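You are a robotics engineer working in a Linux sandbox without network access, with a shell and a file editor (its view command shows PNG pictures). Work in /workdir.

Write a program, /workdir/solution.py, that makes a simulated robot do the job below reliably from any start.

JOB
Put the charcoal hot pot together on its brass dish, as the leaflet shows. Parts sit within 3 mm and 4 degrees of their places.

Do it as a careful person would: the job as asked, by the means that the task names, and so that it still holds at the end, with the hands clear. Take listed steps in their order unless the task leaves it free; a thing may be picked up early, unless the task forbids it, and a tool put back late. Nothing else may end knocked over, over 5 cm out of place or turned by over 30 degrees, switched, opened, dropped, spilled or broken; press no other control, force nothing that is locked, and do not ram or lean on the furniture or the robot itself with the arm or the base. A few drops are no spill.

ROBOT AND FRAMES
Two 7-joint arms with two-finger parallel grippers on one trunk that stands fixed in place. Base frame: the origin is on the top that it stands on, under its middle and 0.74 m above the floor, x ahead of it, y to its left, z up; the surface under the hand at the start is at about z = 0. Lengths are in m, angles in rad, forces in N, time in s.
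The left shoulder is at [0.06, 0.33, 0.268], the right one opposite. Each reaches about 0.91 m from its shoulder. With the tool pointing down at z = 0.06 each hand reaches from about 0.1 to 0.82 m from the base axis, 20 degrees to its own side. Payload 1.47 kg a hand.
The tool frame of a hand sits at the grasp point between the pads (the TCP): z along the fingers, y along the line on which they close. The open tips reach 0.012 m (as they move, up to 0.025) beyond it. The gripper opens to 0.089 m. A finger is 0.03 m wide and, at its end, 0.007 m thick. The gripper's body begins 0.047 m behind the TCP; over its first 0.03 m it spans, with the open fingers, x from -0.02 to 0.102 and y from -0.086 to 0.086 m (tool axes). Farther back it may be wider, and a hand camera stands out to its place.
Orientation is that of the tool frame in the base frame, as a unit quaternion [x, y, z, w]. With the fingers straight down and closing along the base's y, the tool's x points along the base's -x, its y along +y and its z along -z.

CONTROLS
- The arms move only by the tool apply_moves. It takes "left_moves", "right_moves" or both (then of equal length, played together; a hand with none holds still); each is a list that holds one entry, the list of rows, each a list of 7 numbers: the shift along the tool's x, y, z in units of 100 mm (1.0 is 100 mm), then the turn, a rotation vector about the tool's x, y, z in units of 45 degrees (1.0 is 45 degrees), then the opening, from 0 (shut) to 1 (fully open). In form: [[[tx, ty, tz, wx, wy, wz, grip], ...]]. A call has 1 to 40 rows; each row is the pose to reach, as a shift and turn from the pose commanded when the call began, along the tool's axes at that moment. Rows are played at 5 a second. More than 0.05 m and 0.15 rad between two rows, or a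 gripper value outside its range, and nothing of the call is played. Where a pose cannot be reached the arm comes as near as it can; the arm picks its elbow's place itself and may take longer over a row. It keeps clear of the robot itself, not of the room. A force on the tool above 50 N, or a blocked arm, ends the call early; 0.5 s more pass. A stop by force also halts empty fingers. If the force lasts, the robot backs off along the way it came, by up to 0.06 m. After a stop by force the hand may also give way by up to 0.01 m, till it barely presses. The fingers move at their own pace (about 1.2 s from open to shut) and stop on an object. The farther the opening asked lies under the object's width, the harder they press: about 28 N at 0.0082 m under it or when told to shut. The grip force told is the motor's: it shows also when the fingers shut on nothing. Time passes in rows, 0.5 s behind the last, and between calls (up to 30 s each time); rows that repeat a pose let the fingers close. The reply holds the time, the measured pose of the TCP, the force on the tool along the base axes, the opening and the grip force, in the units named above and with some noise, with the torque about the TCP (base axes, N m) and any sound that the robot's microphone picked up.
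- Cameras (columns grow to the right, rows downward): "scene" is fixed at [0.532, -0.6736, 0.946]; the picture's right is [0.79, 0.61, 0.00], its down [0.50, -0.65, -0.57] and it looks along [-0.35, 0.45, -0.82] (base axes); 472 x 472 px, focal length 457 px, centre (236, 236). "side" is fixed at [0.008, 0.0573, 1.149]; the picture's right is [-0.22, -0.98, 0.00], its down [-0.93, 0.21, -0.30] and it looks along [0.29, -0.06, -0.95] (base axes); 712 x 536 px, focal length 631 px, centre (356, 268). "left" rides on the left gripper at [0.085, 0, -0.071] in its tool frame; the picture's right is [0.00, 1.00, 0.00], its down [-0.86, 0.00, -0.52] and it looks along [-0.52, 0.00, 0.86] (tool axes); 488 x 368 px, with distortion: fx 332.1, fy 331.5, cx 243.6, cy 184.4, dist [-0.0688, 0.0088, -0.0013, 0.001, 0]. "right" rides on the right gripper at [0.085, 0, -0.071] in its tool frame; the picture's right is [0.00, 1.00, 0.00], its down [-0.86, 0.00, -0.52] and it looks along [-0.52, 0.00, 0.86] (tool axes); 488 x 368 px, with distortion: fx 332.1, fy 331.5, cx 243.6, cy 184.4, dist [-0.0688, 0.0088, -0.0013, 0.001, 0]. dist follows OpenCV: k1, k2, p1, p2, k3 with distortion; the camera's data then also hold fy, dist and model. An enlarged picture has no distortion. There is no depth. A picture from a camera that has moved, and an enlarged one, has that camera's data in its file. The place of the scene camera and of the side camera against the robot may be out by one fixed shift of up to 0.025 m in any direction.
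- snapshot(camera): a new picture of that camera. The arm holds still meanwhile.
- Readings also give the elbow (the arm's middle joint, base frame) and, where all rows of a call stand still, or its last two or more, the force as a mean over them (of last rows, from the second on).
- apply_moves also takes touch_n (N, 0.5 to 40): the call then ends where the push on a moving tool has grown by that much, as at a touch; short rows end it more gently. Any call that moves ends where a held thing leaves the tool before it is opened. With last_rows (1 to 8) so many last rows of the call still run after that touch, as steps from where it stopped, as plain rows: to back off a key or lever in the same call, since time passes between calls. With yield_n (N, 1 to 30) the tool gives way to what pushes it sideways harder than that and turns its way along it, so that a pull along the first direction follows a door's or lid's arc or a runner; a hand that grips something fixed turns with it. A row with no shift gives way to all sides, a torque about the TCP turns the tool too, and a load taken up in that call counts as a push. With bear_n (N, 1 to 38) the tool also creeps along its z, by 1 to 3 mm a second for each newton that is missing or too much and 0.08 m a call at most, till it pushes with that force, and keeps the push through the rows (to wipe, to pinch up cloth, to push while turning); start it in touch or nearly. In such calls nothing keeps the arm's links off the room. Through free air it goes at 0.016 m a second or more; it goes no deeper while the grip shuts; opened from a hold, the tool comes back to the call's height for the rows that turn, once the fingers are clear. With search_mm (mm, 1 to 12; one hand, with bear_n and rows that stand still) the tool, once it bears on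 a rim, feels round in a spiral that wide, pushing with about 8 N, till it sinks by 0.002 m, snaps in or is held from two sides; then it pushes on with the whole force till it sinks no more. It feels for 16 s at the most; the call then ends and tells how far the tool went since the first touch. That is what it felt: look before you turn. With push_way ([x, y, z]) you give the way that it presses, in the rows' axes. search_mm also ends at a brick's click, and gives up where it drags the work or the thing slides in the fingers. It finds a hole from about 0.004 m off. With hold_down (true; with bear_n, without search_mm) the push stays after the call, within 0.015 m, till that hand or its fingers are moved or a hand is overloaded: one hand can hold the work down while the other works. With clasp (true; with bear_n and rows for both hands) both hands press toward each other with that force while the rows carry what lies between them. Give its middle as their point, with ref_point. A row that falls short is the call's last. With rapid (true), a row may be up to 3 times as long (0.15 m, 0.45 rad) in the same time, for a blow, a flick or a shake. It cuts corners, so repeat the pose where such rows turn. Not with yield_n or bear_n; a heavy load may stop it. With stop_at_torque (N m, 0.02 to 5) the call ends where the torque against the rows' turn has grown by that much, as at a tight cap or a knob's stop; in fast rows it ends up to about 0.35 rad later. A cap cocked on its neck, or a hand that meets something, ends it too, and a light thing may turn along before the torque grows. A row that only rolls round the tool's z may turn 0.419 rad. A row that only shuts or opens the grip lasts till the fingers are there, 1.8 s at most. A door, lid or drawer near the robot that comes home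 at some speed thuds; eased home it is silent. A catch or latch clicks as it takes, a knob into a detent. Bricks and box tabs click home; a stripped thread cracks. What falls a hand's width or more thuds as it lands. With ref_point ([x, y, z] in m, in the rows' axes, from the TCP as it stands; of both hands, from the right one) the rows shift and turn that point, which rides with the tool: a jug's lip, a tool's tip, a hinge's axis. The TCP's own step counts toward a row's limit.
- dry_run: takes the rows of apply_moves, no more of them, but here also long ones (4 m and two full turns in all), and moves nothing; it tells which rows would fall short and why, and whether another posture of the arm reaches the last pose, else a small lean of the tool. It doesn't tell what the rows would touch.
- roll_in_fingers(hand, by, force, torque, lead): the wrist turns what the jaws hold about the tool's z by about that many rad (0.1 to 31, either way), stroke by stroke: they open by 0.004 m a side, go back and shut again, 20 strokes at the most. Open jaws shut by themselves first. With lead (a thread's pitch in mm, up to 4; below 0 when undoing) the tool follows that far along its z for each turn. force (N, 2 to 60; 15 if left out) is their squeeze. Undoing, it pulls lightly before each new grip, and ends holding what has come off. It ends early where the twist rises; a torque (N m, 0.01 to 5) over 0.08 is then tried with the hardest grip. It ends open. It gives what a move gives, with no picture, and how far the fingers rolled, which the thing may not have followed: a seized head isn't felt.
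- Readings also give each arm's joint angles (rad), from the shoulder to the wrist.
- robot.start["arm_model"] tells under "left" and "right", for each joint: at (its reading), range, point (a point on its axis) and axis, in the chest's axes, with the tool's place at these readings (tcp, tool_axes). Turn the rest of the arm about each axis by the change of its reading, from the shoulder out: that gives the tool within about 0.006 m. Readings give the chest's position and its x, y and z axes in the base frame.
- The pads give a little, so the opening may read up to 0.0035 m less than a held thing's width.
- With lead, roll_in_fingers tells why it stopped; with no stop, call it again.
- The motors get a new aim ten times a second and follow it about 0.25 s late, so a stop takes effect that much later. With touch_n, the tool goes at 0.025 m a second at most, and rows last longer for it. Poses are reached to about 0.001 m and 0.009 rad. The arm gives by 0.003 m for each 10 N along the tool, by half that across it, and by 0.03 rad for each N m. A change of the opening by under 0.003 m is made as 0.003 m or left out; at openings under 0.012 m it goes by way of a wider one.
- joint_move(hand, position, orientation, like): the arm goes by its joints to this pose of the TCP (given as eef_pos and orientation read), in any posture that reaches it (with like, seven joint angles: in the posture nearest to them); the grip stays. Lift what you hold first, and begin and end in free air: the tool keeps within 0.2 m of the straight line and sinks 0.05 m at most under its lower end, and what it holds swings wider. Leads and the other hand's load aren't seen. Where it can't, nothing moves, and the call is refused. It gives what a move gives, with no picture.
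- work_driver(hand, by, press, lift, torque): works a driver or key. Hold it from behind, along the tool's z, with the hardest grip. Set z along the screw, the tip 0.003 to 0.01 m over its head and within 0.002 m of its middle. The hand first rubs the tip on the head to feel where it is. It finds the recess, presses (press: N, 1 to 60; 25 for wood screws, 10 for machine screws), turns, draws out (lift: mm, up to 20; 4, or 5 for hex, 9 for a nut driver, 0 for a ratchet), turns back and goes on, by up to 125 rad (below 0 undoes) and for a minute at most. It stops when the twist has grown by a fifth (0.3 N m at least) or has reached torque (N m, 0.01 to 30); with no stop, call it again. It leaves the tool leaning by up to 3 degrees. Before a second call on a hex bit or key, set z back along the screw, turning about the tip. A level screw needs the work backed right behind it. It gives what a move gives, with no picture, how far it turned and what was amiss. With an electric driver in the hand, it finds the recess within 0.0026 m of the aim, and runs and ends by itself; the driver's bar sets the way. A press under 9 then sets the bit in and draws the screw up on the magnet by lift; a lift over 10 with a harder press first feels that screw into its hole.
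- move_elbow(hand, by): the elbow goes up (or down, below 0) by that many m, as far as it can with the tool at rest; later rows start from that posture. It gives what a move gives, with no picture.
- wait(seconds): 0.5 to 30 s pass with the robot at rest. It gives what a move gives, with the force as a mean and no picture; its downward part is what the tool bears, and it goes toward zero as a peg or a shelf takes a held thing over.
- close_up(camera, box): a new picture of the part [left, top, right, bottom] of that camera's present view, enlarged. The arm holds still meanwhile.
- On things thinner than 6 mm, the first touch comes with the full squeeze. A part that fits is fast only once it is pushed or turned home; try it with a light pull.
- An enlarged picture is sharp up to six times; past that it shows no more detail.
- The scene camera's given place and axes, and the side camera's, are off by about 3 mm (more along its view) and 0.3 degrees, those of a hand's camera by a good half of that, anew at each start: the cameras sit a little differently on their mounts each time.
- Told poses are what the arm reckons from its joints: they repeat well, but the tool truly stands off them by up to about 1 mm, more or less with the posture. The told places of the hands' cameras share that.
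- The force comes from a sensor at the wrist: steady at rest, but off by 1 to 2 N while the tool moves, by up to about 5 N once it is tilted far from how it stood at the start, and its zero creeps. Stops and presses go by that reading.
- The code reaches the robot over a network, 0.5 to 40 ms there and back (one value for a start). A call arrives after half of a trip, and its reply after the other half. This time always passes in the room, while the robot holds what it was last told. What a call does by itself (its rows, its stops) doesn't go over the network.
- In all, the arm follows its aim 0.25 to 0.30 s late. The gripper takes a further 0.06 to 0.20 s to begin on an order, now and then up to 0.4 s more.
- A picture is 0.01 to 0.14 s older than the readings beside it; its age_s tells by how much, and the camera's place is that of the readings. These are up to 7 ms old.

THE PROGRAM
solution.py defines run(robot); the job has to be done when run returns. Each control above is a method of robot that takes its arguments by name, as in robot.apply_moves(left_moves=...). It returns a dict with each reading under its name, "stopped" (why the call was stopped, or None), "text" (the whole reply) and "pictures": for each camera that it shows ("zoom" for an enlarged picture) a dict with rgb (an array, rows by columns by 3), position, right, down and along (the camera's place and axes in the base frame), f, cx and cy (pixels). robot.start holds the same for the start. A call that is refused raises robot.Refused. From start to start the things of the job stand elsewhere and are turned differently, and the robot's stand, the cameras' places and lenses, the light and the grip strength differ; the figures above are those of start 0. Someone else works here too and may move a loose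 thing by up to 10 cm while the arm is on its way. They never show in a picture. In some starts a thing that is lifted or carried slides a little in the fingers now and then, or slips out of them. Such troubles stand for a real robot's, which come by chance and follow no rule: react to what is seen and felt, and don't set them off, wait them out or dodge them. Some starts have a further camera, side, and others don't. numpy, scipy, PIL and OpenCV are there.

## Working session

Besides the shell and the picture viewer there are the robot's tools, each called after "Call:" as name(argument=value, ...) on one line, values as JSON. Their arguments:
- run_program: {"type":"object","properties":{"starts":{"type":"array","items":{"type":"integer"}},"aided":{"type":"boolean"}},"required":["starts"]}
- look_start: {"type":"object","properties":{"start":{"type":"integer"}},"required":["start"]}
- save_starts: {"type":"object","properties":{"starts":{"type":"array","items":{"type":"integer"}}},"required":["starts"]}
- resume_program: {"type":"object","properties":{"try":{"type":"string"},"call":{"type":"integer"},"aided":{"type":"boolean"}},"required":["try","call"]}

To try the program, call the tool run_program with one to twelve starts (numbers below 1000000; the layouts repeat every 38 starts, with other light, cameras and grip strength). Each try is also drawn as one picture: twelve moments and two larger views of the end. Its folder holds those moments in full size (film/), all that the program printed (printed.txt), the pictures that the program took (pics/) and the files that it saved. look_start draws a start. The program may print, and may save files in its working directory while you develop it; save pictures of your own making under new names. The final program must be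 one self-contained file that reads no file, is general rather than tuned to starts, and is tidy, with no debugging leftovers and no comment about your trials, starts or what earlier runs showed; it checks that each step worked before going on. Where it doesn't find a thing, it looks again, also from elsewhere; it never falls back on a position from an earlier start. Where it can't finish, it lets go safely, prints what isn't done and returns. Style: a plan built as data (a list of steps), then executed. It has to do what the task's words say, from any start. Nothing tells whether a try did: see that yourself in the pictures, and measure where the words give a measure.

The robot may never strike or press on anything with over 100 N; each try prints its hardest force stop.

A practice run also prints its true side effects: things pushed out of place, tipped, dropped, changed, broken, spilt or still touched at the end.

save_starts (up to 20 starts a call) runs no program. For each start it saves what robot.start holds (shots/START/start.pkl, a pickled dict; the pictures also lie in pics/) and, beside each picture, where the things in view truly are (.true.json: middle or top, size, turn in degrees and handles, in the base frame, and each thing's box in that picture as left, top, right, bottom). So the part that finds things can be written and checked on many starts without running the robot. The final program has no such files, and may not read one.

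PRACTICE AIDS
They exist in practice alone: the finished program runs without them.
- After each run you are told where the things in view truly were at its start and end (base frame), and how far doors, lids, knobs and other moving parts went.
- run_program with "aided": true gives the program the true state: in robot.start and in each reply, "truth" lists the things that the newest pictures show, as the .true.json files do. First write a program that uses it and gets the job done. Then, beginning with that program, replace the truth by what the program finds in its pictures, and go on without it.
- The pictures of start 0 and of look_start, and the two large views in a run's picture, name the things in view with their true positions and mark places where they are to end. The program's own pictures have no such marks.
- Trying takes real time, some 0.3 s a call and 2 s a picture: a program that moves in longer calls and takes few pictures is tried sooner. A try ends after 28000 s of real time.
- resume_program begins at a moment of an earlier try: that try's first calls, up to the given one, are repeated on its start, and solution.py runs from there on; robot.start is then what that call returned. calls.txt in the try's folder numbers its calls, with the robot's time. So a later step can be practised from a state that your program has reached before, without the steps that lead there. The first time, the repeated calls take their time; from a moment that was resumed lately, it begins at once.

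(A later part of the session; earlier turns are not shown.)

View /workdir/dev/m.png

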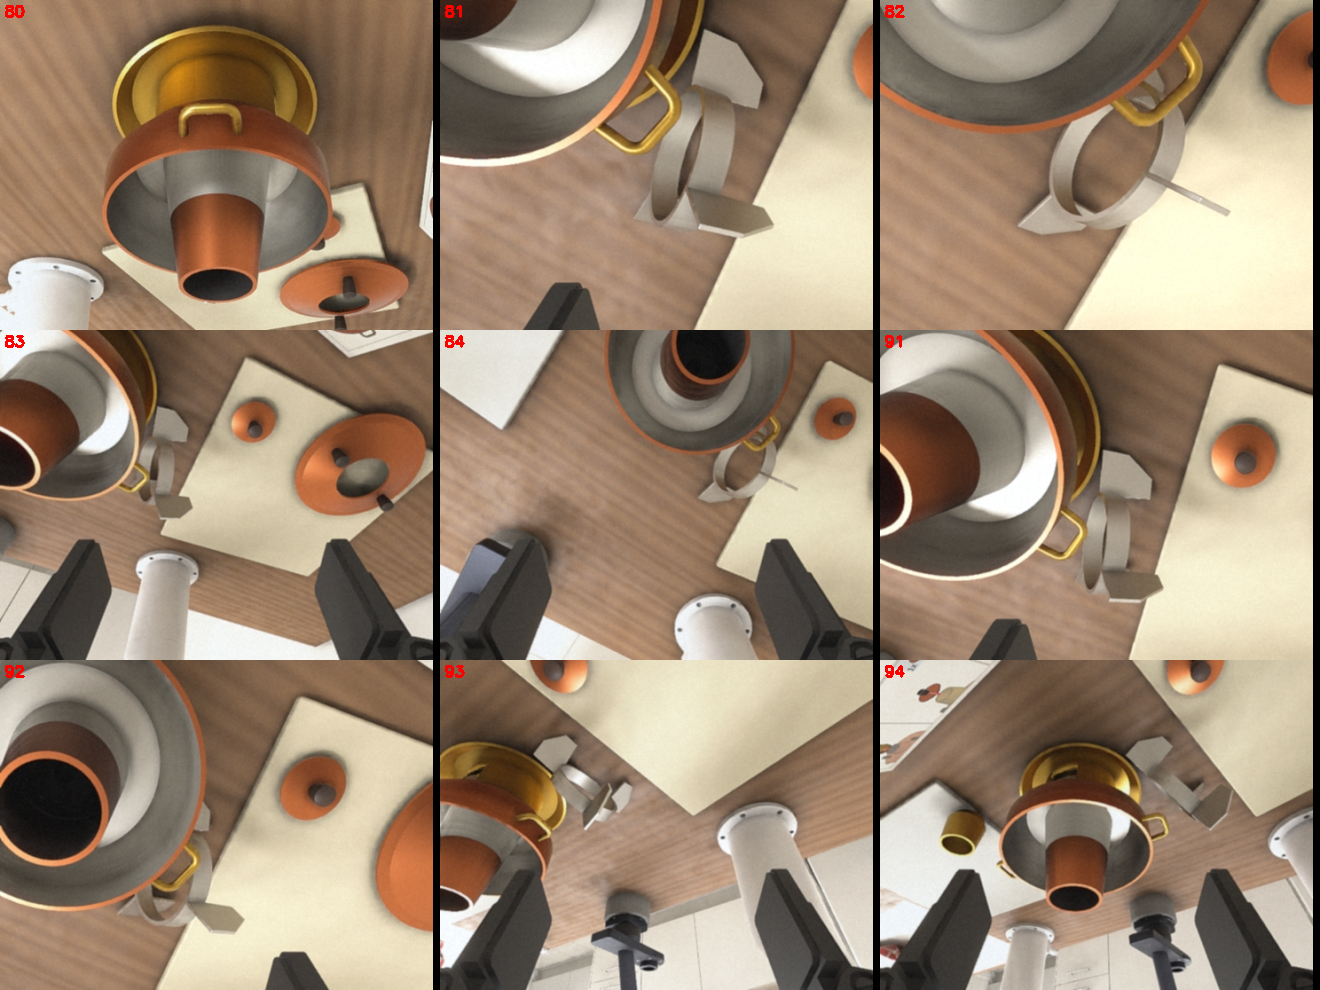

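View /workdir/runs/030_start165/film.png

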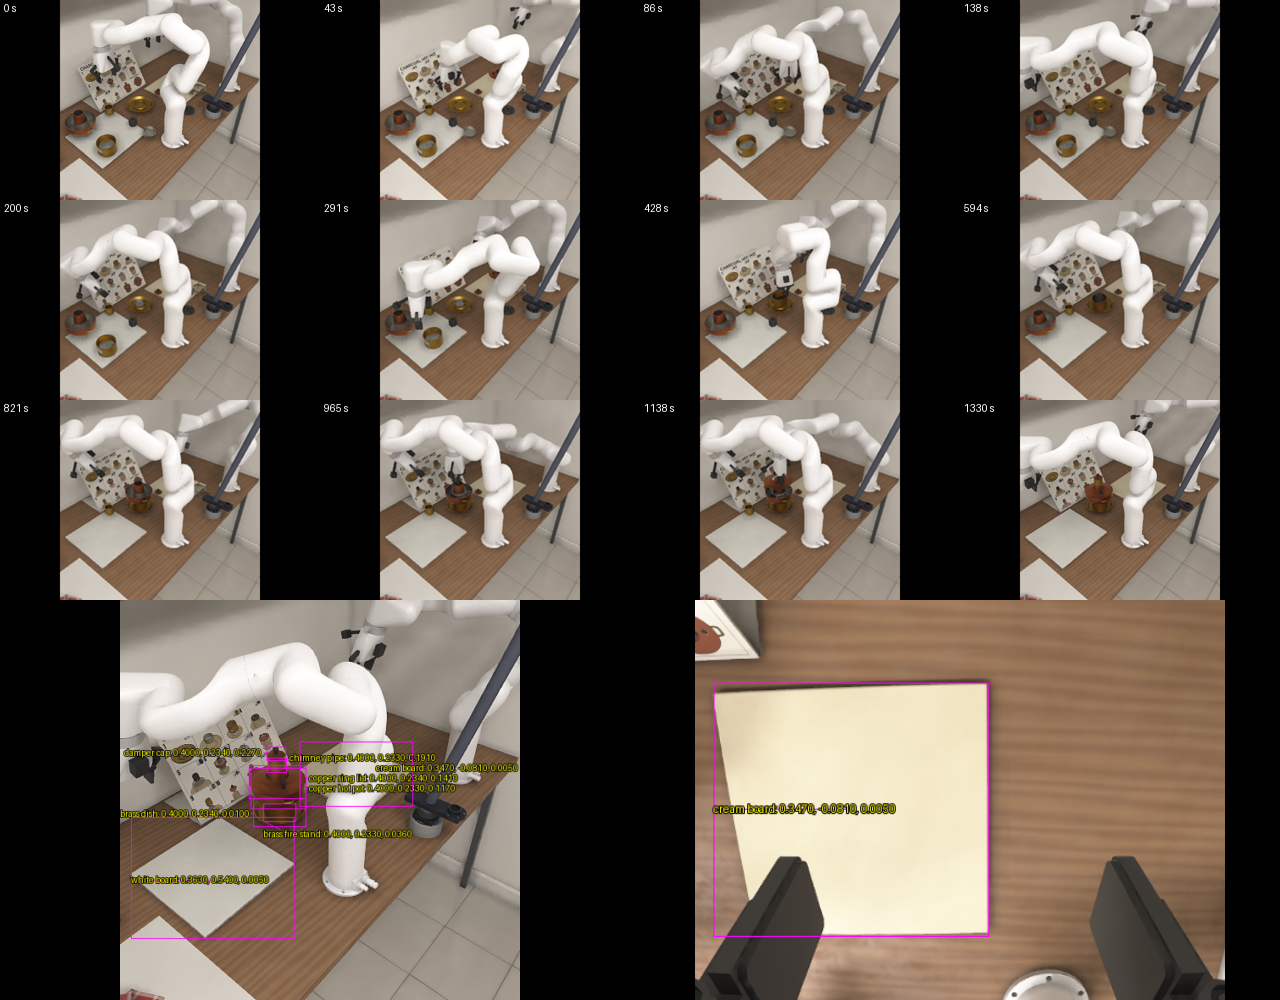

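```bash
cd /workdir/dev && wc -l s*.py && cat s4_job.py
```

```text
  121 s0_head.py
  298 s1_shapes.py
    5 s2_stub.py
  366 s2_vision.py
  204 s3_arm.py
  746 s4_job.py
   81 s9_debug.py
    8 sf.py
   92 shapefit.py
   22 st.py
 1943 total
# ---------------------------------------------------------------- how the parts are handled

class Grip:
    """Where the pads pinch a part (mm, in its frame), with the tips `depth` beyond that point.

    The tool comes from above and closes along x, unless it is rolled about y (degrees);
    `spin` turns the whole grip about the part's axis.
    """

    def __init__(self, point, depth, width, opening, roll=0, spin=0):
        self.place = spun(spin * DEG) @ frame(np.array(point) * MM, (0, roll * DEG, 0)) @ spun(np.pi / 2)
        self.depth, self.width, self.opening = depth * MM, width * MM, opening * MM

    def options(self, fold):
        """Tool poses in the part's frame, each with how far it is from the plain one."""
        centred = length(self.place[:2, 3]) == 0
        for spin, side, pitch, shallow in itertools.product(
                around(fold or 18), around(1 if centred else 2), np.arange(-90, 91, 15) * DEG, (0, 5 * MM)):
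            back = frame((self.depth - shallow - tip_reach(self.width)) * UP)
            grasp = spun(spin) @ self.place @ pointing_down(0 * UP, side, pitch) @ back
            yield grasp, abs(pitch) + 80 * shallow


# seat: the height of the part's foot over the table; halts: the heights over the seat at which it
# is lined up with its base, and last the one at which it is let go (all in mm); grips: the one to
# fit it with, then those for when it is hemmed in or has toppled.
Part = namedtuple("Part", "base seat halts grips")
PARTS = {
    PAN: Part(DISH, 5, (22, -0.3),
              [Grip((0, 0, 20), 7, 71, 89), Grip((0, 0, 6), 7, 71, 89, roll=180),
               Grip((26, 0, 13), 9, 26, 48, roll=90)]),
    STAND: Part(DISH, 5, (40, 18, -0.3),
                [Grip((47.3, 0, 56), 8, 6, 26), Grip((47.3, 0, 8), 8, 6, 26, roll=180),
                 Grip((40, 0, 31), 9, 62, 84, roll=90)]),
    GRATE: Part(STAND, 45, (32, -0.3),
                [Grip((0, 0, 20), 9, 12, 36), Grip((35, 0, 3), 10, 6, 26, roll=90)]),
    BRIQUETTE: Part(STAND, 51, (34, -0.3),
                    [Grip((0, 0, 30), 10, 41, 64), Grip((0, 0, 26), 8, 47, 68, spin=30),
                     Grip((1, 0, 20), 9, 40, 62, roll=90)]),
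    POT: Part(STAND, 57, (48, 20, -0.3),
              [Grip((0, 0, 107), 12, 61, 86), Grip((43, 0, 2), 7, 6, 26, roll=180)]),
    DIVIDER: Part(POT, 71, (118, 42, -0.3),
                  [Grip((0, 62, 35), 10, 3, 24), Grip((0, 62, 20), 10, 3, 24, roll=180)]),
    LID: Part(POT, 119, (70, 16, 1.8),
              [Grip((58, 0, 35), 7, 17.5, 32), Grip((58, 0, 35), 7, 17.5, 24),
               Grip((78, 0, 5), 9, 10, 32, roll=101, spin=90),
               *(Grip((59, 0, 16.5), 9, 59, 76, roll=198, spin=spin) for spin in (30, 90, 150))]),
    PIPE: Part(POT, 165, (22, 1.5),
               [Grip((0, 0, 37), 10, 52, 78), Grip((0, 0, 14), 8, 56, 80, roll=180),
                Grip((14, 0, 26), 9, 52, 74, roll=90)]),
    CAP: Part(PIPE, 210, (17, 1.5),
              [Grip((0, 0, 25), 8, 17.5, 40), Grip((0, 0, 6), 8, 54, 76, roll=180)])}
SEATS = {DISH: 0.0, **{shape: part.seat * MM for shape, part in PARTS.items()}}
EASIEST_FIRST = (POT, LID, STAND, GRATE, CAP, BRIQUETTE, PIPE, PAN, DIVIDER)
UNSEEN = np.diag(np.array([1.5 * MM, 1.5 * MM, 0.7 * MM, 0.002, 0.002, 0.03]) ** 2)
LAST_KNOWN = np.diag(np.array([MM, MM, MM, 0.03, 0.03, 0.03]) ** 2)
BOARDS = 0.012  # the height of the boards that the parts lie on, and a little more
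HEADROOM = 0.135  # an empty hand above this height clears any part, wherever it may lie
SIDE_ROOM = 0.75  # the arms keep within this much to the right of the dish: a wall stands beyond
ELBOW_ROOM = 0.028  # the gap kept to the other arm, and by a watching hand to everything
APPROACH = 0.05  # how far a hand goes straight along its fingers to a part, and back from it
LEAN = 66 * DEG  # the most that a hand leans while it takes or puts a part
TRIES = 10


@lru_cache(maxsize=None)
def assembly(shapes):
    """The parts that have been put together, as one shape."""
    solids = [Moved(solid, frame(SEATS[shape] * UP)) for shape in shapes for solid in shape.solids]
    return Shape("hot pot", solids, fold=2 if POT in shapes else 0)


def drawn_back(tool):
    return tool @ frame(-APPROACH * UP)


def resting_poses(shape, grasp, spot):
    """Poses on a spot in which a part that is held like that stands as upright as the hand allows."""
    lean = swing(grasp[:3, 2], -UP)
    for tilt in {max(0.0, length(lean) - share * LEAN) for share in (0.1, 0.5, 0.75, 0.99)}:
        pose = frame(turn=tilt * unit(lean)) @ frame(-shape.middle)
        pose = lifted(pose, -apply(pose, shape.cloud)[:, 2].min())
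        yield from (frame(spot, turn * UP) @ pose for turn in around(12))


class Job:
    """What the robot knows of the table, and the actions that PLAN is made of."""

    def __init__(self, robot):
        self.arms = [Arm(robot, "left"), Arm(robot, "right")]
        self.site = np.eye(4)  # the pose of the dish, turned as the leaflet's parts are
        self.window = 0.0  # the site's yaw, going by the fire stand's window
        self.built = []
        self.offsets = dict.fromkeys(SEATS, 0 * UP)  # how far the fitted parts are off the dish's axis
        self.loose = {}
        self.fixtures = {MAST: Body(MAST, np.eye(4))}
        self.taken = None  # where the held part came from, and the opening it was held with
        self.wall = np.inf  # how far ahead the table ends
        self.search_turns = itertools.cycle([1.2, -1.2, 1.9, -0.6])
        self.tried = []  # grasps of the present part, so that another is chosen after a failure
        self.blocked = []  # tool poses on the way to which the fingers met something

    def seated(self, shape):
        return Body(shape, frame(self.offsets[shape] + SEATS[shape] * UP) @ self.site)

    def stack(self):
        return [self.seated(shape) for shape in self.built]

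    def bodies(self, but=None):
        known = [*self.stack(), *self.loose.values(), *self.fixtures.values()]
        return [body for body in known if body.shape is not but]

    def off_axis(self, points):
        return length(points[..., :2] - self.site[:2, 3])

    def off_walls(self, points):
        return min(self.wall - points[:, 0].max(), points[:, 1].min() - self.site[1, 3] + SIDE_ROOM)

    def arm_for(self, point):
        """The arm on whose side of the site a point lies, unless it lies at the other's foot."""
        aside, nearer = point[1] - self.site[1, 3], self.arms[int(point[1] < 0)]
        if abs(aside) < 0.05 or length((point - nearer.shoulder)[:2]) < 0.28:
            return nearer
        return self.arms[int(aside < 0)]

    def other(self, arm):
        return self.arms[int(arm is self.arms[0])]

    # ------------------------------------------------------------ getting about

    def in_the_open(self, arm, pose):
        """A pose, shifted out from under the pot's rim so that the hand can rise from it."""
        point = apply(pose, middle_of(arm.held) if arm.held else 0 * UP)
        if POT in self.built and 0.04 < self.off_axis(point) < 0.25 and point[2] < SEATS[LID]:
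            column = np.vstack(arm.cloud(pose) + np.arange(0.01, 0.13, 0.005)[:, None, None] * UP)
            for shift in np.arange(0, 0.09, 0.01)[:, None] * heading(bearing(point - self.site[:3, 3])):
                if clearance(column + shift, [self.seated(POT), self.seated(LID)]) > 4 * MM:
                    return frame(shift) @ pose
        return pose

    def course(self, arm, goal):
        """Poses that take a hand, and what it holds, just over everything in its way to a goal."""
        start, end = self.in_the_open(arm, arm.pose), self.in_the_open(arm, goal)
        poses = np.array([start] + arm.way(start, end, 0.025 if arm.held else 0.035))
        clouds, heights = np.array([arm.cloud(pose) for pose in poses]), poses[:, 2, 3]
        tops = np.maximum(skyline(clouds, self.bodies(), 0.03), BOARDS) + 0.022
        rises = (np.maximum(tops, 0 if arm.held else HEADROOM) - clouds[..., 2]).max(1)
        needed = heights + (rises if arm.held else np.maximum(rises, 0))
        needed = (needed - 2.5 * length(poses[:, None, :2, 3] - poses[:, :2, 3])).max(1)
        needed = np.minimum(np.maximum.accumulate(needed), np.maximum.accumulate(needed[::-1])[::-1])
        poses = [lifted(pose, rise) for pose, rise in zip(poses, needed - heights)]
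        return [start, poses[0], *poses, poses[-1], end, goal]

    def make_way(self, arm, poses):
        """Get the other hand away from the poses that this one is going to."""
        other, swept = self.other(arm), np.vstack([arm.cloud(pose) for pose in poses])
        if clearance(swept, other.limbs()) < ELBOW_ROOM:
            self.park(other)
            if clearance(swept, other.limbs()) < ELBOW_ROOM / 3:
                raise OutOfReach(f"the {other.name} hand is in the way")

    def can_travel(self, arm, goal, *onward):
        return arm.can_follow([*self.course(arm, goal)[1::3], goal, *onward])

    def travel(self, arm, goal):
        poses = self.course(arm, goal)
        self.make_way(arm, poses)
        arm.go(*poses, step=0.03 if arm.held else 0.04)
        if not arm.held:
            arm.raise_elbow()

    def overhead(self, arm, aside, pitch):
        """A pose high over the table, so far to the arm's side of the site."""
        return pointing_down((0.42, self.site[1, 3] + arm.side * aside, 0.34), 0, pitch)

    def park(self, arm):
        """Take a hand that holds nothing out to its own side, open and with its wrist at ease."""
        if arm.held:
            return
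        pose = self.overhead(arm, 0.44, 0.3)
        with suppress(OutOfReach):
            if not arm.is_at(pose):
                arm.go(*self.course(arm, pose))
        if arm.is_twisted() or not arm.is_at(pose):
            with suppress(OutOfReach):
                arm.go(lifted(arm.pose, pose[2, 3] - arm.pose[2, 3]))
            arm.unwind(pose)
        arm.raise_elbow()
        arm.grip(FULL_OPENING)

    def overlooks(self, arm, pose, point):
        """Whether the camera would see a point from a tool pose, or have the hot pot in between."""
        ray = np.linspace(point, apply(pose, arm.mount[:3, 3]), 150)
        return self.off_axis(point) < LID.radius or clearance(ray, self.stack()) > 3 * MM

    def has_room(self, arm, pose):
        points, other = arm.cloud(pose, FULL_OPENING), self.other(arm)
        return (points[:, 2].min() > HEADROOM and self.off_walls(points) > ELBOW_ROOM
                and clearance(points, [*self.bodies(), *other.limbs(), other.column]) > ELBOW_ROOM)

    def aim(self, arm, target, *sight):
        """Take a hand's camera to a viewpoint that has room for it and a free line of sight."""
        poses = arm.viewpoints(target, *sight)
        for parked in ([arm] if arm.is_twisted() else [], self.arms if poses else []):
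            for hand in parked:
                self.park(hand)
            free = (pose for pose in poses if self.has_room(arm, pose) and self.overlooks(arm, pose, target))
            for pose in itertools.islice(free, 0, 40, 4):
                if not is_near(arm.pose, pose, 0.02, 8 * DEG):
                    if not self.can_travel(arm, pose):
                        continue
                    self.travel(arm, pose)
                arm.grip(FULL_OPENING)
                return
        raise OutOfReach(f"the {arm.name} hand has no place to look from")

    def stand_by(self, arm):
        """Take a hand to its own side, from where it watches the top of the hot pot."""
        top = max(SEATS[shape] + shape.height for shape in self.built)
        self.aim(arm, apply(self.site, 0.8 * top * UP), arm.side * 75 * DEG, 58 * DEG, 0.4)

    # ------------------------------------------------------------ finding things

    def scan(self, pitch=0.3, near=0.04, far=0.62, wide=0.62):
        """Sweep both cameras over the table on either side of the site."""
        views = []
        for arm in self.arms:
            self.park(self.other(arm))
            for aside in (0.1, 0.27, 0.44):
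                with suppress(OutOfReach):
                    self.travel(arm, self.overhead(arm, aside, pitch))
                views.append(arm.look())
        return Sweep(views, (near, self.site[1, 3] - wide), (far, self.site[1, 3] + wide))

    def pictures(self, arm, sights, points):
        """Pictures from those of the viewpoints that the hand can get to."""
        if self.built:
            self.stand_by(self.other(arm))
        views = []
        for sight in sights:
            with suppress(OutOfReach):
                self.aim(arm, *sight)
                views.append(arm.look(points))
        return views

    def look_at(self, arm, point, distance, points=None, turn=0.0):
        """Two pictures of a place, taken side by side."""
        out = point - arm.shoulder
        slant = np.interp(length(out[:2]), (0.15, 0.45), (0.6, 0.2)) + 0.2 * abs(turn)
        azimuth = bearing(out) + arm.side * turn
        sights = [(point, azimuth, slant, distance, aside * distance) for aside in (-0.25, 0.25)]
        return self.pictures(arm, sights, points)

    def look_round(self, arm, body):
        """Pictures of a body from three sides."""
        middle = middle_of(body)
        ahead = bearing(middle - arm.shoulder)
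        sights = [(middle, ahead + arm.side * turn, 0.6, 0.3) for turn in (-1.9, 0, 1.9)]
        return self.pictures(arm, sights, cloud_of(body))

    def look_closely(self, body, turn=0.0):
        middle = middle_of(body)
        return self.look_at(self.arm_for(middle), middle, 0.25 + 0.7 * body.shape.height,
                            middle + 1.2 * (cloud_of(body) - middle), turn)

    def inspect(self, guesses, others):
        """Look closely at a place, in doubt from two sides; gives the guess that is borne out, if any."""
        views = self.look_closely(guesses[0])
        fits = ranked(best_fit(guess, views, others) for guess in guesses)
        fits.append(best_fit(turned_over(fits[0][1]), views, others))
        _, body = ranked((score + 0.03 * body.pose[2, 2], body) for score, body in fits)[0]
        score, body = best_of([body, best_turn(body, views, others)], views, others)
        if CONVINCING <= score < CERTAIN:
            further = showing(body, self.look_closely(body, next(self.search_turns)), others)
            if further:
                score = (score + best_fit(body, further, others)[0]) / 2
        return body if score >= CONVINCING and showing(body, views, others) else None

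    def confirm(self, found, others):
        """Inspect the likeliest places of a search until one is borne out."""
        guesses = [body for _, body in ranked((score - 0.15 * (tilt_of(body.pose) > 0.5), body)
                                              for score, body in found if score > 0.25)]
< truncated lines 295-449 >
... return Body(body.shape, self.site @ on_site)

    # ------------------------------------------------------------ handling things

    def crowding(self, arm, tool, opening, bodies, floor=0.0):
        """How tight the hand's way to a pose is: 0 with room to spare, infinite in collision."""
        points = arm.cloud(tool, opening)
        points = np.vstack([points - share * APPROACH * tool[:3, 2] for share in (0, 0.5, 1)])
        room = min(clearance(points, [*bodies, self.other(arm).column], 0.02), self.off_walls(points))
        height = points[:, 2].min()
        if room < MM or height < floor + 4 * MM:
            return np.inf
        return (1 - room / 0.02) ** 2 + 100 * max(0, BOARDS - height)

    def choose_grasp(self, arm, body, grips, goals):
        """The easiest grip, grasp and goal pose for a body; `goals` lists the poses for a grasp."""
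        others, options = self.bodies(but=body.shape), []
        floor = np.clip(cloud_of(body)[:, 2].min(), 0, BOARDS - 4 * MM)
        for grip in grips:
            for grasp, oddness in grip.options(body.shape.fold):
                tool = body.pose @ grasp
                lean = tilt_of(tool @ FLIP)
                cost = arm.strain(tool) + 0.8 * oddness + 0.6 * lean + 0.3 * sum(
                    length(turn_of(inverse(tool) @ earlier)) < 0.5 for earlier in self.tried)
                blocked = any(is_near(tool, pose, 0.01, 0.2) for pose in self.blocked)
                if lean < LEAN and cost < np.inf and not blocked:
                    options.append((cost, grip, grasp))
        choices = []
        for cost, grip, grasp in sorted(options, key=lambda option: option[0]):
            if len(choices) >= 12 and cost > -choices[11][0]:
                break
            tool = body.pose @ grasp
            if clearance(cloud_of(body), arm.limbs(tool, grip.opening), MM) < 0.3 * MM:
                continue
            cost += self.crowding(arm, tool, grip.opening, others, floor)
            if cost < np.inf:
                cost += not self.overlooks(arm, drawn_back(tool), middle_of(body))
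                ends = ranked((-arm.strain(goal @ grasp) - 6 * tilt_of(goal), goal)
                              for goal in goals(grasp) if tilt_of(goal @ grasp @ FLIP) < LEAN)
                rated = ((ease - cost - self.crowding(arm, goal @ grasp, grip.width + 7 * MM, others),
                          grip, grasp, goal) for ease, goal in ends if ease > -np.inf)
                free = (choice for choice in rated if choice[0] > -np.inf)
                choices = ranked([*choices, *itertools.islice(free, 6)])
        for _, grip, grasp, goal in choices[:24]:
            tool = body.pose @ grasp
            if self.can_travel(arm, drawn_back(tool), tool, lifted(tool, 0.06),
                               lifted(goal @ grasp, 0.06), goal @ grasp):
                return grip, grasp, goal
            self.tried.append(tool)
        return None

    def pick(self, body, grips, goals):
        """Take a part up; gives the arm that holds it and the goal pose that suits its grasp."""
        shape, others, nearer = body.shape, self.bodies(but=body.shape), self.arm_for(middle_of(body))
        for arm, step_aside in itertools.product((nearer, self.other(nearer)), (self.stand_by, self.park)):
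            step_aside(self.other(arm))
            choice = self.choose_grasp(arm, body, grips, goals)
            if choice:
                break
        else:
            raise NoGrasp(f"neither hand has a way to take the {shape.name} as it lies")
        grip, grasp, goal = choice
        self.tried.append(body.pose @ grasp)
        self.make_way(arm, [body.pose @ grasp])
        arm.grip(grip.opening)
        self.travel(arm, drawn_back(body.pose @ grasp))
        score, body = best_fit(body, [arm.look(cloud_of(body))], others, LEVEL)
        if score < CONVINCING:
            raise Trouble(f"the {shape.name} has moved")
        arm.feel(body.pose @ grasp, 6, 5 * MM)
        if length((inverse(arm.pose) @ body.pose @ grasp)[:3, 3]) > 5 * MM:
            self.blocked.append(body.pose @ grasp)
            raise Trouble(f"the fingers met something on their way to the {shape.name}")
        arm.grip(0)
        if abs(arm.opening - grip.width) > min(5 * MM, 0.7 * grip.width):
            raise Trouble(f"the fingers missed the {shape.name}")
        arm.note_load(body)
        self.taken = body.pose, arm.opening
        del self.loose[shape]
        arm.go(lifted(arm.pose, 0.025), step=0.01)
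        score, body = best_fit(arm.load(), [arm.look(cloud_of(arm.load()))], others)
        if score >= CONVINCING:
            arm.note_load(body)
        return arm, goal

    def over_seat(self, body, height):
        """The pose above a part's seat that is nearest to how the part is turned.

        It lies halfway between the axes of the part's base and of the dish, lest errors add up.
        """
        turn, fold = yaw_of(body.pose) - yaw_of(self.site), body.shape.fold
        if fold:
            turn -= wrap(turn, 2 * np.pi / fold)
        offset = self.offsets[PARTS[body.shape].base] / 2
        return frame(offset + (SEATS[body.shape] + height) * UP) @ self.site @ spun(turn)

    def sits(self, body, shift=2.3 * MM, turn=2.5 * DEG):
        return is_near(self.over_seat(body, 0), body.pose, shift, turn)

    def still_holds(self, arm):
        width = self.taken[1]
        return abs(arm.opening - width) < min(8 * MM, 0.6 * width)

    def line_up(self, arm, height):
        """Bring the held part level and square over its seat, with the other hand watching."""
        self.stand_by(self.other(arm))
        for _ in range(4):
            if not self.still_holds(arm):
                raise Trouble(f"the {arm.held.shape.name} has slipped from the fingers")
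            side, own = (self.close_look(hand, arm.load()) for hand in (self.other(arm), arm))
            side.fingers += arm.limbs()
            body = self.relate(arm.load(), [side, own])
            if not body:
                raise Trouble(f"the {arm.held.shape.name} is not over its seat")
            arm.note_load(body)
            arm.go(arm.placing(self.over_seat(body, height)), step=0.01)
            if length(cloud_of(body) - cloud_of(arm.load())).max() < 4 * MM:
                return
        raise Trouble(f"the {body.shape.name} does not keep still in the fingers")

    def insert(self, arm, seat):
        """Carry the held part over its seat and lower it, from halt to halt, until it rests there."""
        shape = arm.held.shape
        halts = np.array(PARTS[shape].halts) * MM
        self.travel(arm, arm.placing(lifted(seat, halts[0])))
        for halt, below in zip(halts, halts[1:]):
            for aside in [0 * UP] + [MM * heading(angle) for angle in around(3)]:
                self.line_up(arm, halt)
                start, goal = arm.pose, frame(aside) @ arm.placing(self.over_seat(arm.load(), below))
                arm.feel(goal, 4, 2 * MM if below == halts[-1] else 5 * MM)
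                if arm.pose[2, 3] - goal[2, 3] < 2.7 * MM:
                    break
                arm.go(start, step=0.01)
            else:
                raise Trouble(f"the {shape.name} does not go down")

    def let_go(self, arm):
        """Open the fingers a little and draw the hand back."""
        if arm.held:
            self.loose[arm.held.shape], arm.held = arm.load(), None
        if arm.asked_opening == 0:
            arm.grip(max(arm.opening + 7 * MM, 14 * MM))
        with suppress(OutOfReach):
            arm.feel(drawn_back(arm.pose), 8, 5 * MM)

    def free_spot(self, arm, shape):
        """A bare, even place on the arm's side of the dish where a part can be stood."""
        middle = self.site[:3, 3] + (-0.04, 0.27 * arm.side, 0)
        sweep = Sweep(self.look_at(arm, middle, 0.38), middle[:2] - 0.12, middle[:2] + 0.12)
        disc = np.vstack([ring(r, 5 * MM)[:, :3] for r in np.arange(0.005, shape.radius + 0.02, 0.004)])
        clutter = sum(np.hypot(*sweep.under(point)[:2]) for point in disc) / len(disc)
        taken = np.vstack([cloud_of(body)[::3, :2] for body in self.bodies(but=shape) + [self.seated(POT)]])
        spots = []
        for row, column in itertools.product(range(0, len(clutter), 3), repeat=2):
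            spot = middle + (column * sweep.CELL - 0.12, row * sweep.CELL - 0.12, 0)
            room = length(taken - spot[:2]).min() - shape.radius
            strain = arm.strain(pointing_down(spot + 0.05 * UP, bearing(spot - arm.shoulder)))
            spots.append((20 * min(room, 0.06) - 10 * clutter[row, column] - strain, spot))
        return ranked(spots)[0][1]

    def set_down(self, arm, pose):
        """Stand the held part at a pose on the table or a board."""
        goal = arm.placing(pose)
        self.make_way(arm, [goal])
        self.travel(arm, lifted(goal, 0.03))
        arm.feel(lifted(goal, -0.015), 6, 3 * MM)
        self.let_go(arm)

    def set_aside(self, shape):
        """Take a part to a free spot, and leave it there as upright as one grasp allows."""
        spot = self.free_spot(self.arm_for(middle_of(self.loose[shape])), shape)
        self.set_down(*self.pick(self.locate(shape), PARTS[shape].grips,
                                 lambda grasp: resting_poses(shape, grasp, spot)))

    def make_room(self):
        """Stand parts further off if they lie where the hot pot will be."""
        for shape in list(PARTS)[1:]:
            room = 0.1 if SEATS[shape] > SEATS[POT] else 0.06
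            if self.off_axis(cloud_of(self.loose[shape])).min() < room:
                self.set_aside(shape)

    def fit_part(self, shape):
        """Fetch a part and put it on its seat."""
        self.check_site()
        body = self.locate(shape)
        if self.tried and self.built[-1] is not DISH and self.off_axis(cloud_of(body)).min() > LID.radius:
            self.review(self.built[-1], self.side_views())
        if not self.sits(body, 1.5 * MM, 2 * DEG):
            seats = [self.seated(shape).pose @ spun(turn) for turn in around(shape.fold or 12)]
            try:
                arm, seat = self.pick(body, PARTS[shape].grips[:1], lambda grasp: seats)
            except NoGrasp:
                self.set_aside(shape)
                raise
            self.insert(arm, seat)
            self.let_go(arm)
        self.check_fit(shape)
        self.tried.clear()

    def check_fit(self, shape):
        """Check from both sides that a part sits in its place, and the lid and pot under it in theirs."""
        views = self.side_views(self.loose[shape])
        body = self.relate(self.loose[shape], views)
        if not body:
            raise Trouble(f"the {shape.name} does not show on its seat")
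        in_place = self.sits(body)
        del self.loose[shape]
        self.built.append(shape)
        self.note_offset(body)
        if LID in self.built[:-1]:
            self.review(LID, views)
        if abs(wrap(yaw_of(self.site) - self.window, np.pi)) > 2.5 * DEG:
            self.go_back_to(POT)
        if not in_place:
            self.go_back_to(shape)

    def review(self, shape, views):
        """Check that a fitted part has not been jolted off its seat."""
        body = self.relate(self.seated(shape), views)
        if not (body and self.sits(body, 2.8 * MM, 3 * DEG)):
            self.go_back_to(shape)
        self.note_offset(body)

    def note_offset(self, body):
        self.offsets[body.shape] = (body.pose - self.site)[:3, 3] * (1, 1, 0)

    def go_back_to(self, shape):
        """Take off what stands on a part that has to be fitted again."""
        while shape in self.built:
            top = self.built.pop()
            self.loose[top] = self.seated(top)
            if top is not shape:
                self.set_aside(top)
        raise Trouble(f"the {shape.name} does not sit in its place")

    def build_up_to(self, shape):
        """Fit a part, after any earlier one that had to come off again."""
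        while shape not in self.built:
            self.fit_part(next(part for part in PARTS if part not in self.built))

    def clear_hands(self):
        """Put back what a hand still holds, and take both hands out to their sides."""
        for arm in self.arms:
            if arm.held:
                arm.grip(0)
                if self.still_holds(arm):
                    self.set_down(arm, self.taken[0])
                    continue
                body = arm.load()
                floor = SEATS[body.shape] if self.off_axis(body.pose[:3, 3]) < 0.015 else BOARDS
                arm.note_load(Body(body.shape, lifted(body.pose, floor - body.pose[2, 3])))
            if arm.asked_opening < FULL_OPENING:
                self.let_go(arm)
        for arm in sorted(self.arms, key=lambda arm: arm.side * (arm.pose[1, 3] - self.site[1, 3])):
            self.park(arm)

    def give_up(self):
        """Leave nothing in the hands: what cannot be put back is lowered onto what is under it."""
        for _ in range(2):
            with suppress(Trouble):
                self.clear_hands()
            for arm in [arm for arm in self.arms if arm.held]:
                with suppress(Trouble):
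                    arm.feel(lifted(arm.pose, -cloud_of(arm.load())[:, 2].min()), 6, 3 * MM)
                    self.let_go(arm)


# ---------------------------------------------------------------- the plan

Step = namedtuple("Step", "title action arguments", defaults=[()])
PLAN = [
    Step("find the brass dish", Job.find_site),
    Step("calibrate the hand cameras", Job.calibrate),
    Step("find the parts", Job.survey),
    Step("make room round the dish", Job.make_room),
    Step("fit the ash pan", Job.build_up_to, [PAN]),
    Step("fit the fire stand", Job.build_up_to, [STAND]),
    Step("find the fire stand's window", Job.find_window),
    Step("fit the iron grate", Job.build_up_to, [GRATE]),
    Step("fit the charcoal briquette", Job.build_up_to, [BRIQUETTE]),
    Step("fit the copper pot", Job.build_up_to, [POT]),
    Step("fit the broth divider", Job.build_up_to, [DIVIDER]),
    Step("fit the ring lid", Job.build_up_to, [LID]),
    Step("fit the chimney pipe", Job.build_up_to, [PIPE]),
    Step("fit the damper cap", Job.build_up_to, [CAP]),
    Step("take the hands clear", Job.clear_hands)]


def carry_out(job, step):
    """Do one step, and again with clear hands after trouble; tells whether it got done."""
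    job.tried.clear()
    for attempt in range(TRIES):
        try:
            if attempt:
                job.clear_hands()
            step.action(job, *step.arguments)
            return True
        except Trouble as trouble:
            print(f"{step.title}: {trouble}")
    return False


def run(robot):
    job = Job(robot)
    for number, step in enumerate(PLAN):
        if not carry_out(job, step):
            job.give_up()
            print("Not done:", "; ".join(left.title for left in PLAN[number:]))
            return
    print("The hot pot is put together.")
```

```bash
cd /workdir/dev && cat s0_head.py s3_arm.py
```

```text
"""Assemble the charcoal hot pot on its brass dish.

The hand cameras find each part by fitting its known shape to the edges in the pictures.
One hand fetches a part while the other watches it being lined up over its seat.
PLAN, near the end of the file, lists the steps; run() carries them out.
"""
import itertools
from collections import namedtuple
from contextlib import suppress
from functools import lru_cache

import cv2
import numpy as np
from scipy.spatial.transform import Rotation

MM = 0.001
DEG = np.pi / 180
UP = np.array([0.0, 0.0, 1.0])


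class Trouble(Exception):
    """A step did not go as meant; it may be tried again."""


class OutOfReach(Trouble):
    """A hand cannot get to where it is wanted."""


class NoGrasp(Trouble):
    """A part lies so that no hand can take it to where it is wanted."""


# ---------------------------------------------------------------- poses (4 x 4 matrices)

def frame(position=(0, 0, 0), turn=(0, 0, 0)):
    pose = np.eye(4)
    pose[:3, :3] = cv2.Rodrigues(np.array(turn, float))[0]
    pose[:3, 3] = position
    return pose


def spun(angle):
    return frame(turn=(0, 0, angle))


def pitched(angle):
    return frame(turn=(0, angle, 0))


def lifted(pose, rise):
    return frame(rise * UP) @ pose


def inverse(pose):
    return np.linalg.inv(pose)


def apply(pose, points):
    return points @ pose[:3, :3].T + pose[:3, 3]


def length(vector):
    return np.linalg.norm(vector, axis=-1)


def unit(vector):
    return vector / np.maximum(length(vector), 1e-12)[..., None]


def wrap(angle, period=2 * np.pi):
    return (angle + period / 2) % period - period / 2


def bearing(vector):
    return np.arctan2(vector[1], vector[0])


def heading(angle):
    return np.array([np.cos(angle), np.sin(angle), 0.0])


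def around(count):
    return np.arange(count) * 2 * np.pi / count


def turn_of(pose):
    return Rotation.from_matrix(pose[:3, :3]).as_rotvec()


def mean_pose(poses):
    poses = np.array(poses)
    return frame(poses[:, :3, 3].mean(0), Rotation.from_matrix(poses[:, :3, :3]).mean().as_rotvec())


def is_near(pose, other, shift, turn):
    miss = inverse(pose) @ other
    return length(miss[:3, 3]) < shift and length(turn_of(miss)) < turn


def swing(start, end):
    """The shortest rotation (as a vector) that takes one direction to another."""
    axis = np.cross(start, end)
    return unit(axis) * np.arctan2(length(axis), start @ end)


def tilt_of(pose):
    return np.arccos(np.clip(pose[2, 2], -1, 1))


def yaw_of(pose):
    return np.arctan2(pose[1, 0] - pose[0, 1], pose[0, 0] + pose[1, 1])


FLIP = frame(turn=(np.pi, 0, 0))


def pointing_down(position, yaw, pitch=0.0):
    """A tool pose with the fingers down and the camera on the side that yaw names."""
    return frame(position, (0, 0, yaw)) @ FLIP @ pitched(pitch)


# ---------------------------------------------------------------- one arm

class Arm:
    """Moves one hand and takes pictures with its camera."""
    UPPER_ARM, FOREARM, CRANK, HAND = 0.298, 0.351, 0.076, 0.247

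    def __init__(self, robot, name):
        self.robot, self.name = robot, name
        self.side = 1 if name == "left" else -1
        start = robot.start
        self.shoulder = np.add(start["arm_model"][name]["point"][0], start["chest position"])
        self.column = Body(COLUMN, frame(self.shoulder))
        self.asked_opening = FULL_OPENING
        self.read(start)
        self.easy_joints = self.joints[:6] + [0.0]
        self.lens = start["pictures"][name]
        self.mount = inverse(self.pose) @ camera_pose(self.lens)
        self.camera_error = np.zeros(3)
        self.held = None  # a body in the tool's frame

    def read(self, reply):
        turn = Rotation.from_quat(reply[self.name + "_orientation"]).as_rotvec()
        self.pose = frame(reply[self.name + "_eef_pos"], turn)
        self.opening = reply[self.name + "_opening"]
        self.elbow = np.array(reply[self.name + "_elbow"])
        self.joints = list(reply[self.name + "_joint angles"])
        return reply

    def load(self):
        return Body(self.held.shape, self.pose @ self.held.pose)

    def note_load(self, body):
        self.held = Body(body.shape, inverse(self.pose) @ body.pose)

    def placing(self, pose):
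        """The tool pose that brings the held part to a pose."""
        return pose @ inverse(self.held.pose)

    def polar(self, pose):
        """Radius, bearing and height about the shoulder; the wrist's turn; the tool's lean."""
        out = pose[:3, 3] - self.shoulder
        lean = swing(-UP, pose[:3, 2])
        yaw = bearing((frame(turn=-lean) @ pose)[:3, 0])
        return np.r_[length(out[:2]), bearing(out), pose[2, 3], wrap(yaw - bearing(out)), lean[:2]]

    def from_polar(self, values):
        radius, angle, z, turn, *lean = values
        position = np.r_[self.shoulder[:2], z] + radius * heading(angle)
        return frame(position, lean + [0]) @ spun(angle + turn) @ FLIP

    def posture(self, pose):
        """With the elbow up: the back of the hand, the wrist, and the way the forearm points."""
        axis = pose[:3, 2]
        heel = pose[:3, 3] - self.HAND * axis
        forearm = (heel - self.shoulder) * (1, 1, 0)
        for _ in range(2):
            wrist = heel - self.CRANK * unit(forearm - (forearm @ axis) * axis)
            span = wrist - self.shoulder
            bend = (self.FOREARM ** 2 + span @ span - self.UPPER_ARM ** 2) / (2 * self.FOREARM * length(span))
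            slope = np.arcsin(unit(span)[2]) - np.arccos(min(bend, 1)) - 0.22
            forearm = np.cos(slope) * heading(bearing(span)) + np.sin(slope) * UP
        return heel, wrist, forearm

    def strain(self, pose):
        """How awkward a tool pose is for the arm: about 0 at ease, infinite out of reach."""
        heel, wrist, forearm = self.posture(pose)
        crank, span = unit(heel - wrist), length(wrist - self.shoulder)
        ahead = (wrist - self.shoulder) @ heading(bearing(heel - self.shoulder))
        bend = np.arctan2(forearm @ crank, forearm @ pose[:3, 2])
        turn = np.arccos(np.clip(crank @ pose[:3, 0], -1, 1))
        if not (0.115 < span < 0.635 and ahead > 0.06 and bend > 0.3 and turn < 2.75 and heel[2] < 0.63):
            return np.inf
        return (0.05 * turn + 2 * max(0, turn - 2.2) + 2 * max(0, 0.7 - bend)
                + 20 * max(0, 0.14 - ahead) + 20 * max(0, span - 0.59))

    def limbs(self, pose=None, opening=None):
        """Fingers, palm, wrist and forearm as bodies: where they are, or would be at a pose."""
        pose = self.pose if pose is None else pose
        heel, wrist, forearm = self.posture(pose)
        return [*fingers(pose, opening or self.opening), Body(PALM, pose),
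                Body(LINK, frame(heel, swing(UP, unit(wrist - heel)))),
                Body(LINK, frame(wrist - 0.08 * forearm, swing(UP, -forearm)))]

    def cloud(self, pose, opening=None):
        """Points all over the limbs and the held part at a tool pose."""
        clouds = [apply(limb.pose, limb.shape.cloud[::3]) for limb in self.limbs(pose, opening)]
        return np.vstack(clouds + ([apply(pose, cloud_of(self.held))] if self.held else []))

    def way(self, start, end, step=0.04):
        """Poses along a straight line, bent round the arm's foot, that spare the wrist's stop."""
        first, last = self.polar(start), self.polar(end)
        values = np.linspace(first, last, 50)
        out = np.linspace(start[:2, 3], end[:2, 3], 50) - self.shoulder[:2]
        values[:, 0] = np.maximum(length(out), min(first[0], last[0], 0.26))
        values[:, 1] = bearing(out.T)
        radius, angle, z, turn, *lean = np.diff(values, axis=0).T
        strides = np.maximum(length(np.c_[radius, angle * values[1:, 0], z]),
                             0.3 * (np.abs(angle + turn) + np.hypot(*lean)))
        gone = np.r_[0, np.cumsum(strides + 1e-9)]
        marks = np.linspace(0, gone[-1], int(gone[-1] / step) + 2)[1:]
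        return [self.from_polar([np.interp(mark, gone, column) for column in values.T]) for mark in marks]

    def route(self, goals, step):
        """The way through several poses."""
        return [pose for start, end in zip([self.pose] + goals, goals) for pose in self.way(start, end, step)]

    def viewpoints(self, target, azimuth, slant, distance, aside=0.0):
        """Poses from which the camera looks down at a target about like that, the easiest first."""
        options = []
        for turn, change, ahead, further in itertools.product(
                (0, -0.35, 0.35), np.arange(-0.6, 0.7, 0.15), (-0.12, 0, 0.12), (0, -0.04, 0.04, 0.09)):
            pose = pointing_down(target, azimuth + turn, 0.42 + ahead - slant - change)
            sight = apply(pitched(-0.42 - ahead), (distance + further) * UP) + (0, aside, 0)
            pose = pose @ frame(-sight - self.mount[:3, 3])
            cost = self.strain(pose) + abs(turn) + abs(change) + 0.5 * abs(ahead) + 5 * abs(further)
            options += [(-cost, pose)] if cost < np.inf else []
        return [pose for _, pose in ranked(options)]

    def rows(self, poses):
        rows, turn = [], np.zeros(3)
        for pose in poses:
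            step = inverse(self.pose) @ pose
            short = turn_of(step)
            turn = min(short, short - 2 * np.pi * unit(short), key=lambda t: length(t - turn))
            rows.append(np.r_[step[:3, 3] / 0.1, turn / (np.pi / 4),
                              self.asked_opening / FULL_OPENING].tolist())
        return {self.name + "_moves": [rows]}

    def is_at(self, pose):
        return is_near(self.pose, pose, 7 * MM, 4 * DEG)

    def is_twisted(self):
        """Whether the wrist has folded over to the wrong side."""
        return self.joints[5] < 0.1 or abs(self.joints[4]) > 2

    def can_follow(self, goals):
        """Ask the robot whether the hand can pass through these poses from where it is."""
        try:
            return "fall short" not in self.robot.dry_run(**self.rows(self.route(goals, 0.15)[:40]))["text"]
        except self.robot.Refused:
            return False

    def play(self, poses, **guard):
        """Pass through the poses; tells why the arm was stopped on the way, if it was."""
        for first in range(0, len(poses), 20):
            stretch = poses[first:first + 20]
            try:
                reply = self.read(self.robot.apply_moves(**self.rows(stretch), **guard))
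            except self.robot.Refused as refusal:
                raise OutOfReach(f"the {self.name} hand cannot move so: {refusal}") from refusal
            if reply["stopped"]:
                return reply["stopped"]
            if not self.is_at(stretch[-1]):
                raise OutOfReach(f"the {self.name} hand fell short")
        return None

    def go(self, *goals, step=0.04):
        """Move through free air and come to rest."""
        stopped = self.play(self.route(list(goals), step) + [goals[-1]])
        if stopped:
            raise Trouble(f"the {self.name} hand was {stopped}")

    def feel(self, goal, force, step):
        """Move slowly toward a pose, until the hand is there or meets something."""
        self.play(self.way(self.pose, goal, step), touch_n=force)

    def grip(self, opening):
        if opening != self.asked_opening or opening == 0:
            self.asked_opening = float(np.clip(opening, 0, FULL_OPENING))
            self.play([self.pose] * 3)

    def unwind(self, pose):
        """Go to a pose by the joints, in a posture like the one the arm began in."""
        orientation = Rotation.from_matrix(pose[:3, :3]).as_quat().tolist()
        with suppress(self.robot.Refused):
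            self.read(self.robot.joint_move(hand=self.name, position=pose[:3, 3].tolist(),
                                            orientation=orientation, like=self.easy_joints))

    def raise_elbow(self):
        """Bring the elbow back over the arm if turning the wrist has swung it aside."""
        out = self.posture(self.pose)[1] - self.shoulder
        if abs((self.elbow - self.shoulder) @ unit(np.cross(UP, out))) > 0.08:
            with suppress(self.robot.Refused):
                self.read(self.robot.move_elbow(hand=self.name, by=0.3))

    def look(self, points=None):
        """A picture of the whole field of view, or one enlarged around the points."""
        size = np.array(self.lens["rgb"].shape[1::-1])
        low, high = np.zeros(2), size
        if points is not None:
            local = apply(inverse(self.pose @ self.mount), points)
            pixels = (local[:, :2] / np.maximum(local[:, 2:], 0.02) * self.lens["f"]
                      + (self.lens["cx"], self.lens["cy"]))
            low, high = np.clip(pixels.min(0) - 16, 0, size), np.clip(pixels.max(0) + 16, 0, size)
            half = size / 2 * max(((high - low) / size).max(), 0.2)
            centre = np.clip((low + high) / 2, half, size - half)
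            low, high = centre - half, centre + half
        box = [int(round(value)) for value in (*low, *high)]
        picture = self.robot.close_up(camera=self.name, box=box)["pictures"]["zoom"]
        told = camera_pose(picture)
        tool = told @ inverse(self.mount)
        return View(picture, told @ frame(self.camera_error), tool, self.opening)
```

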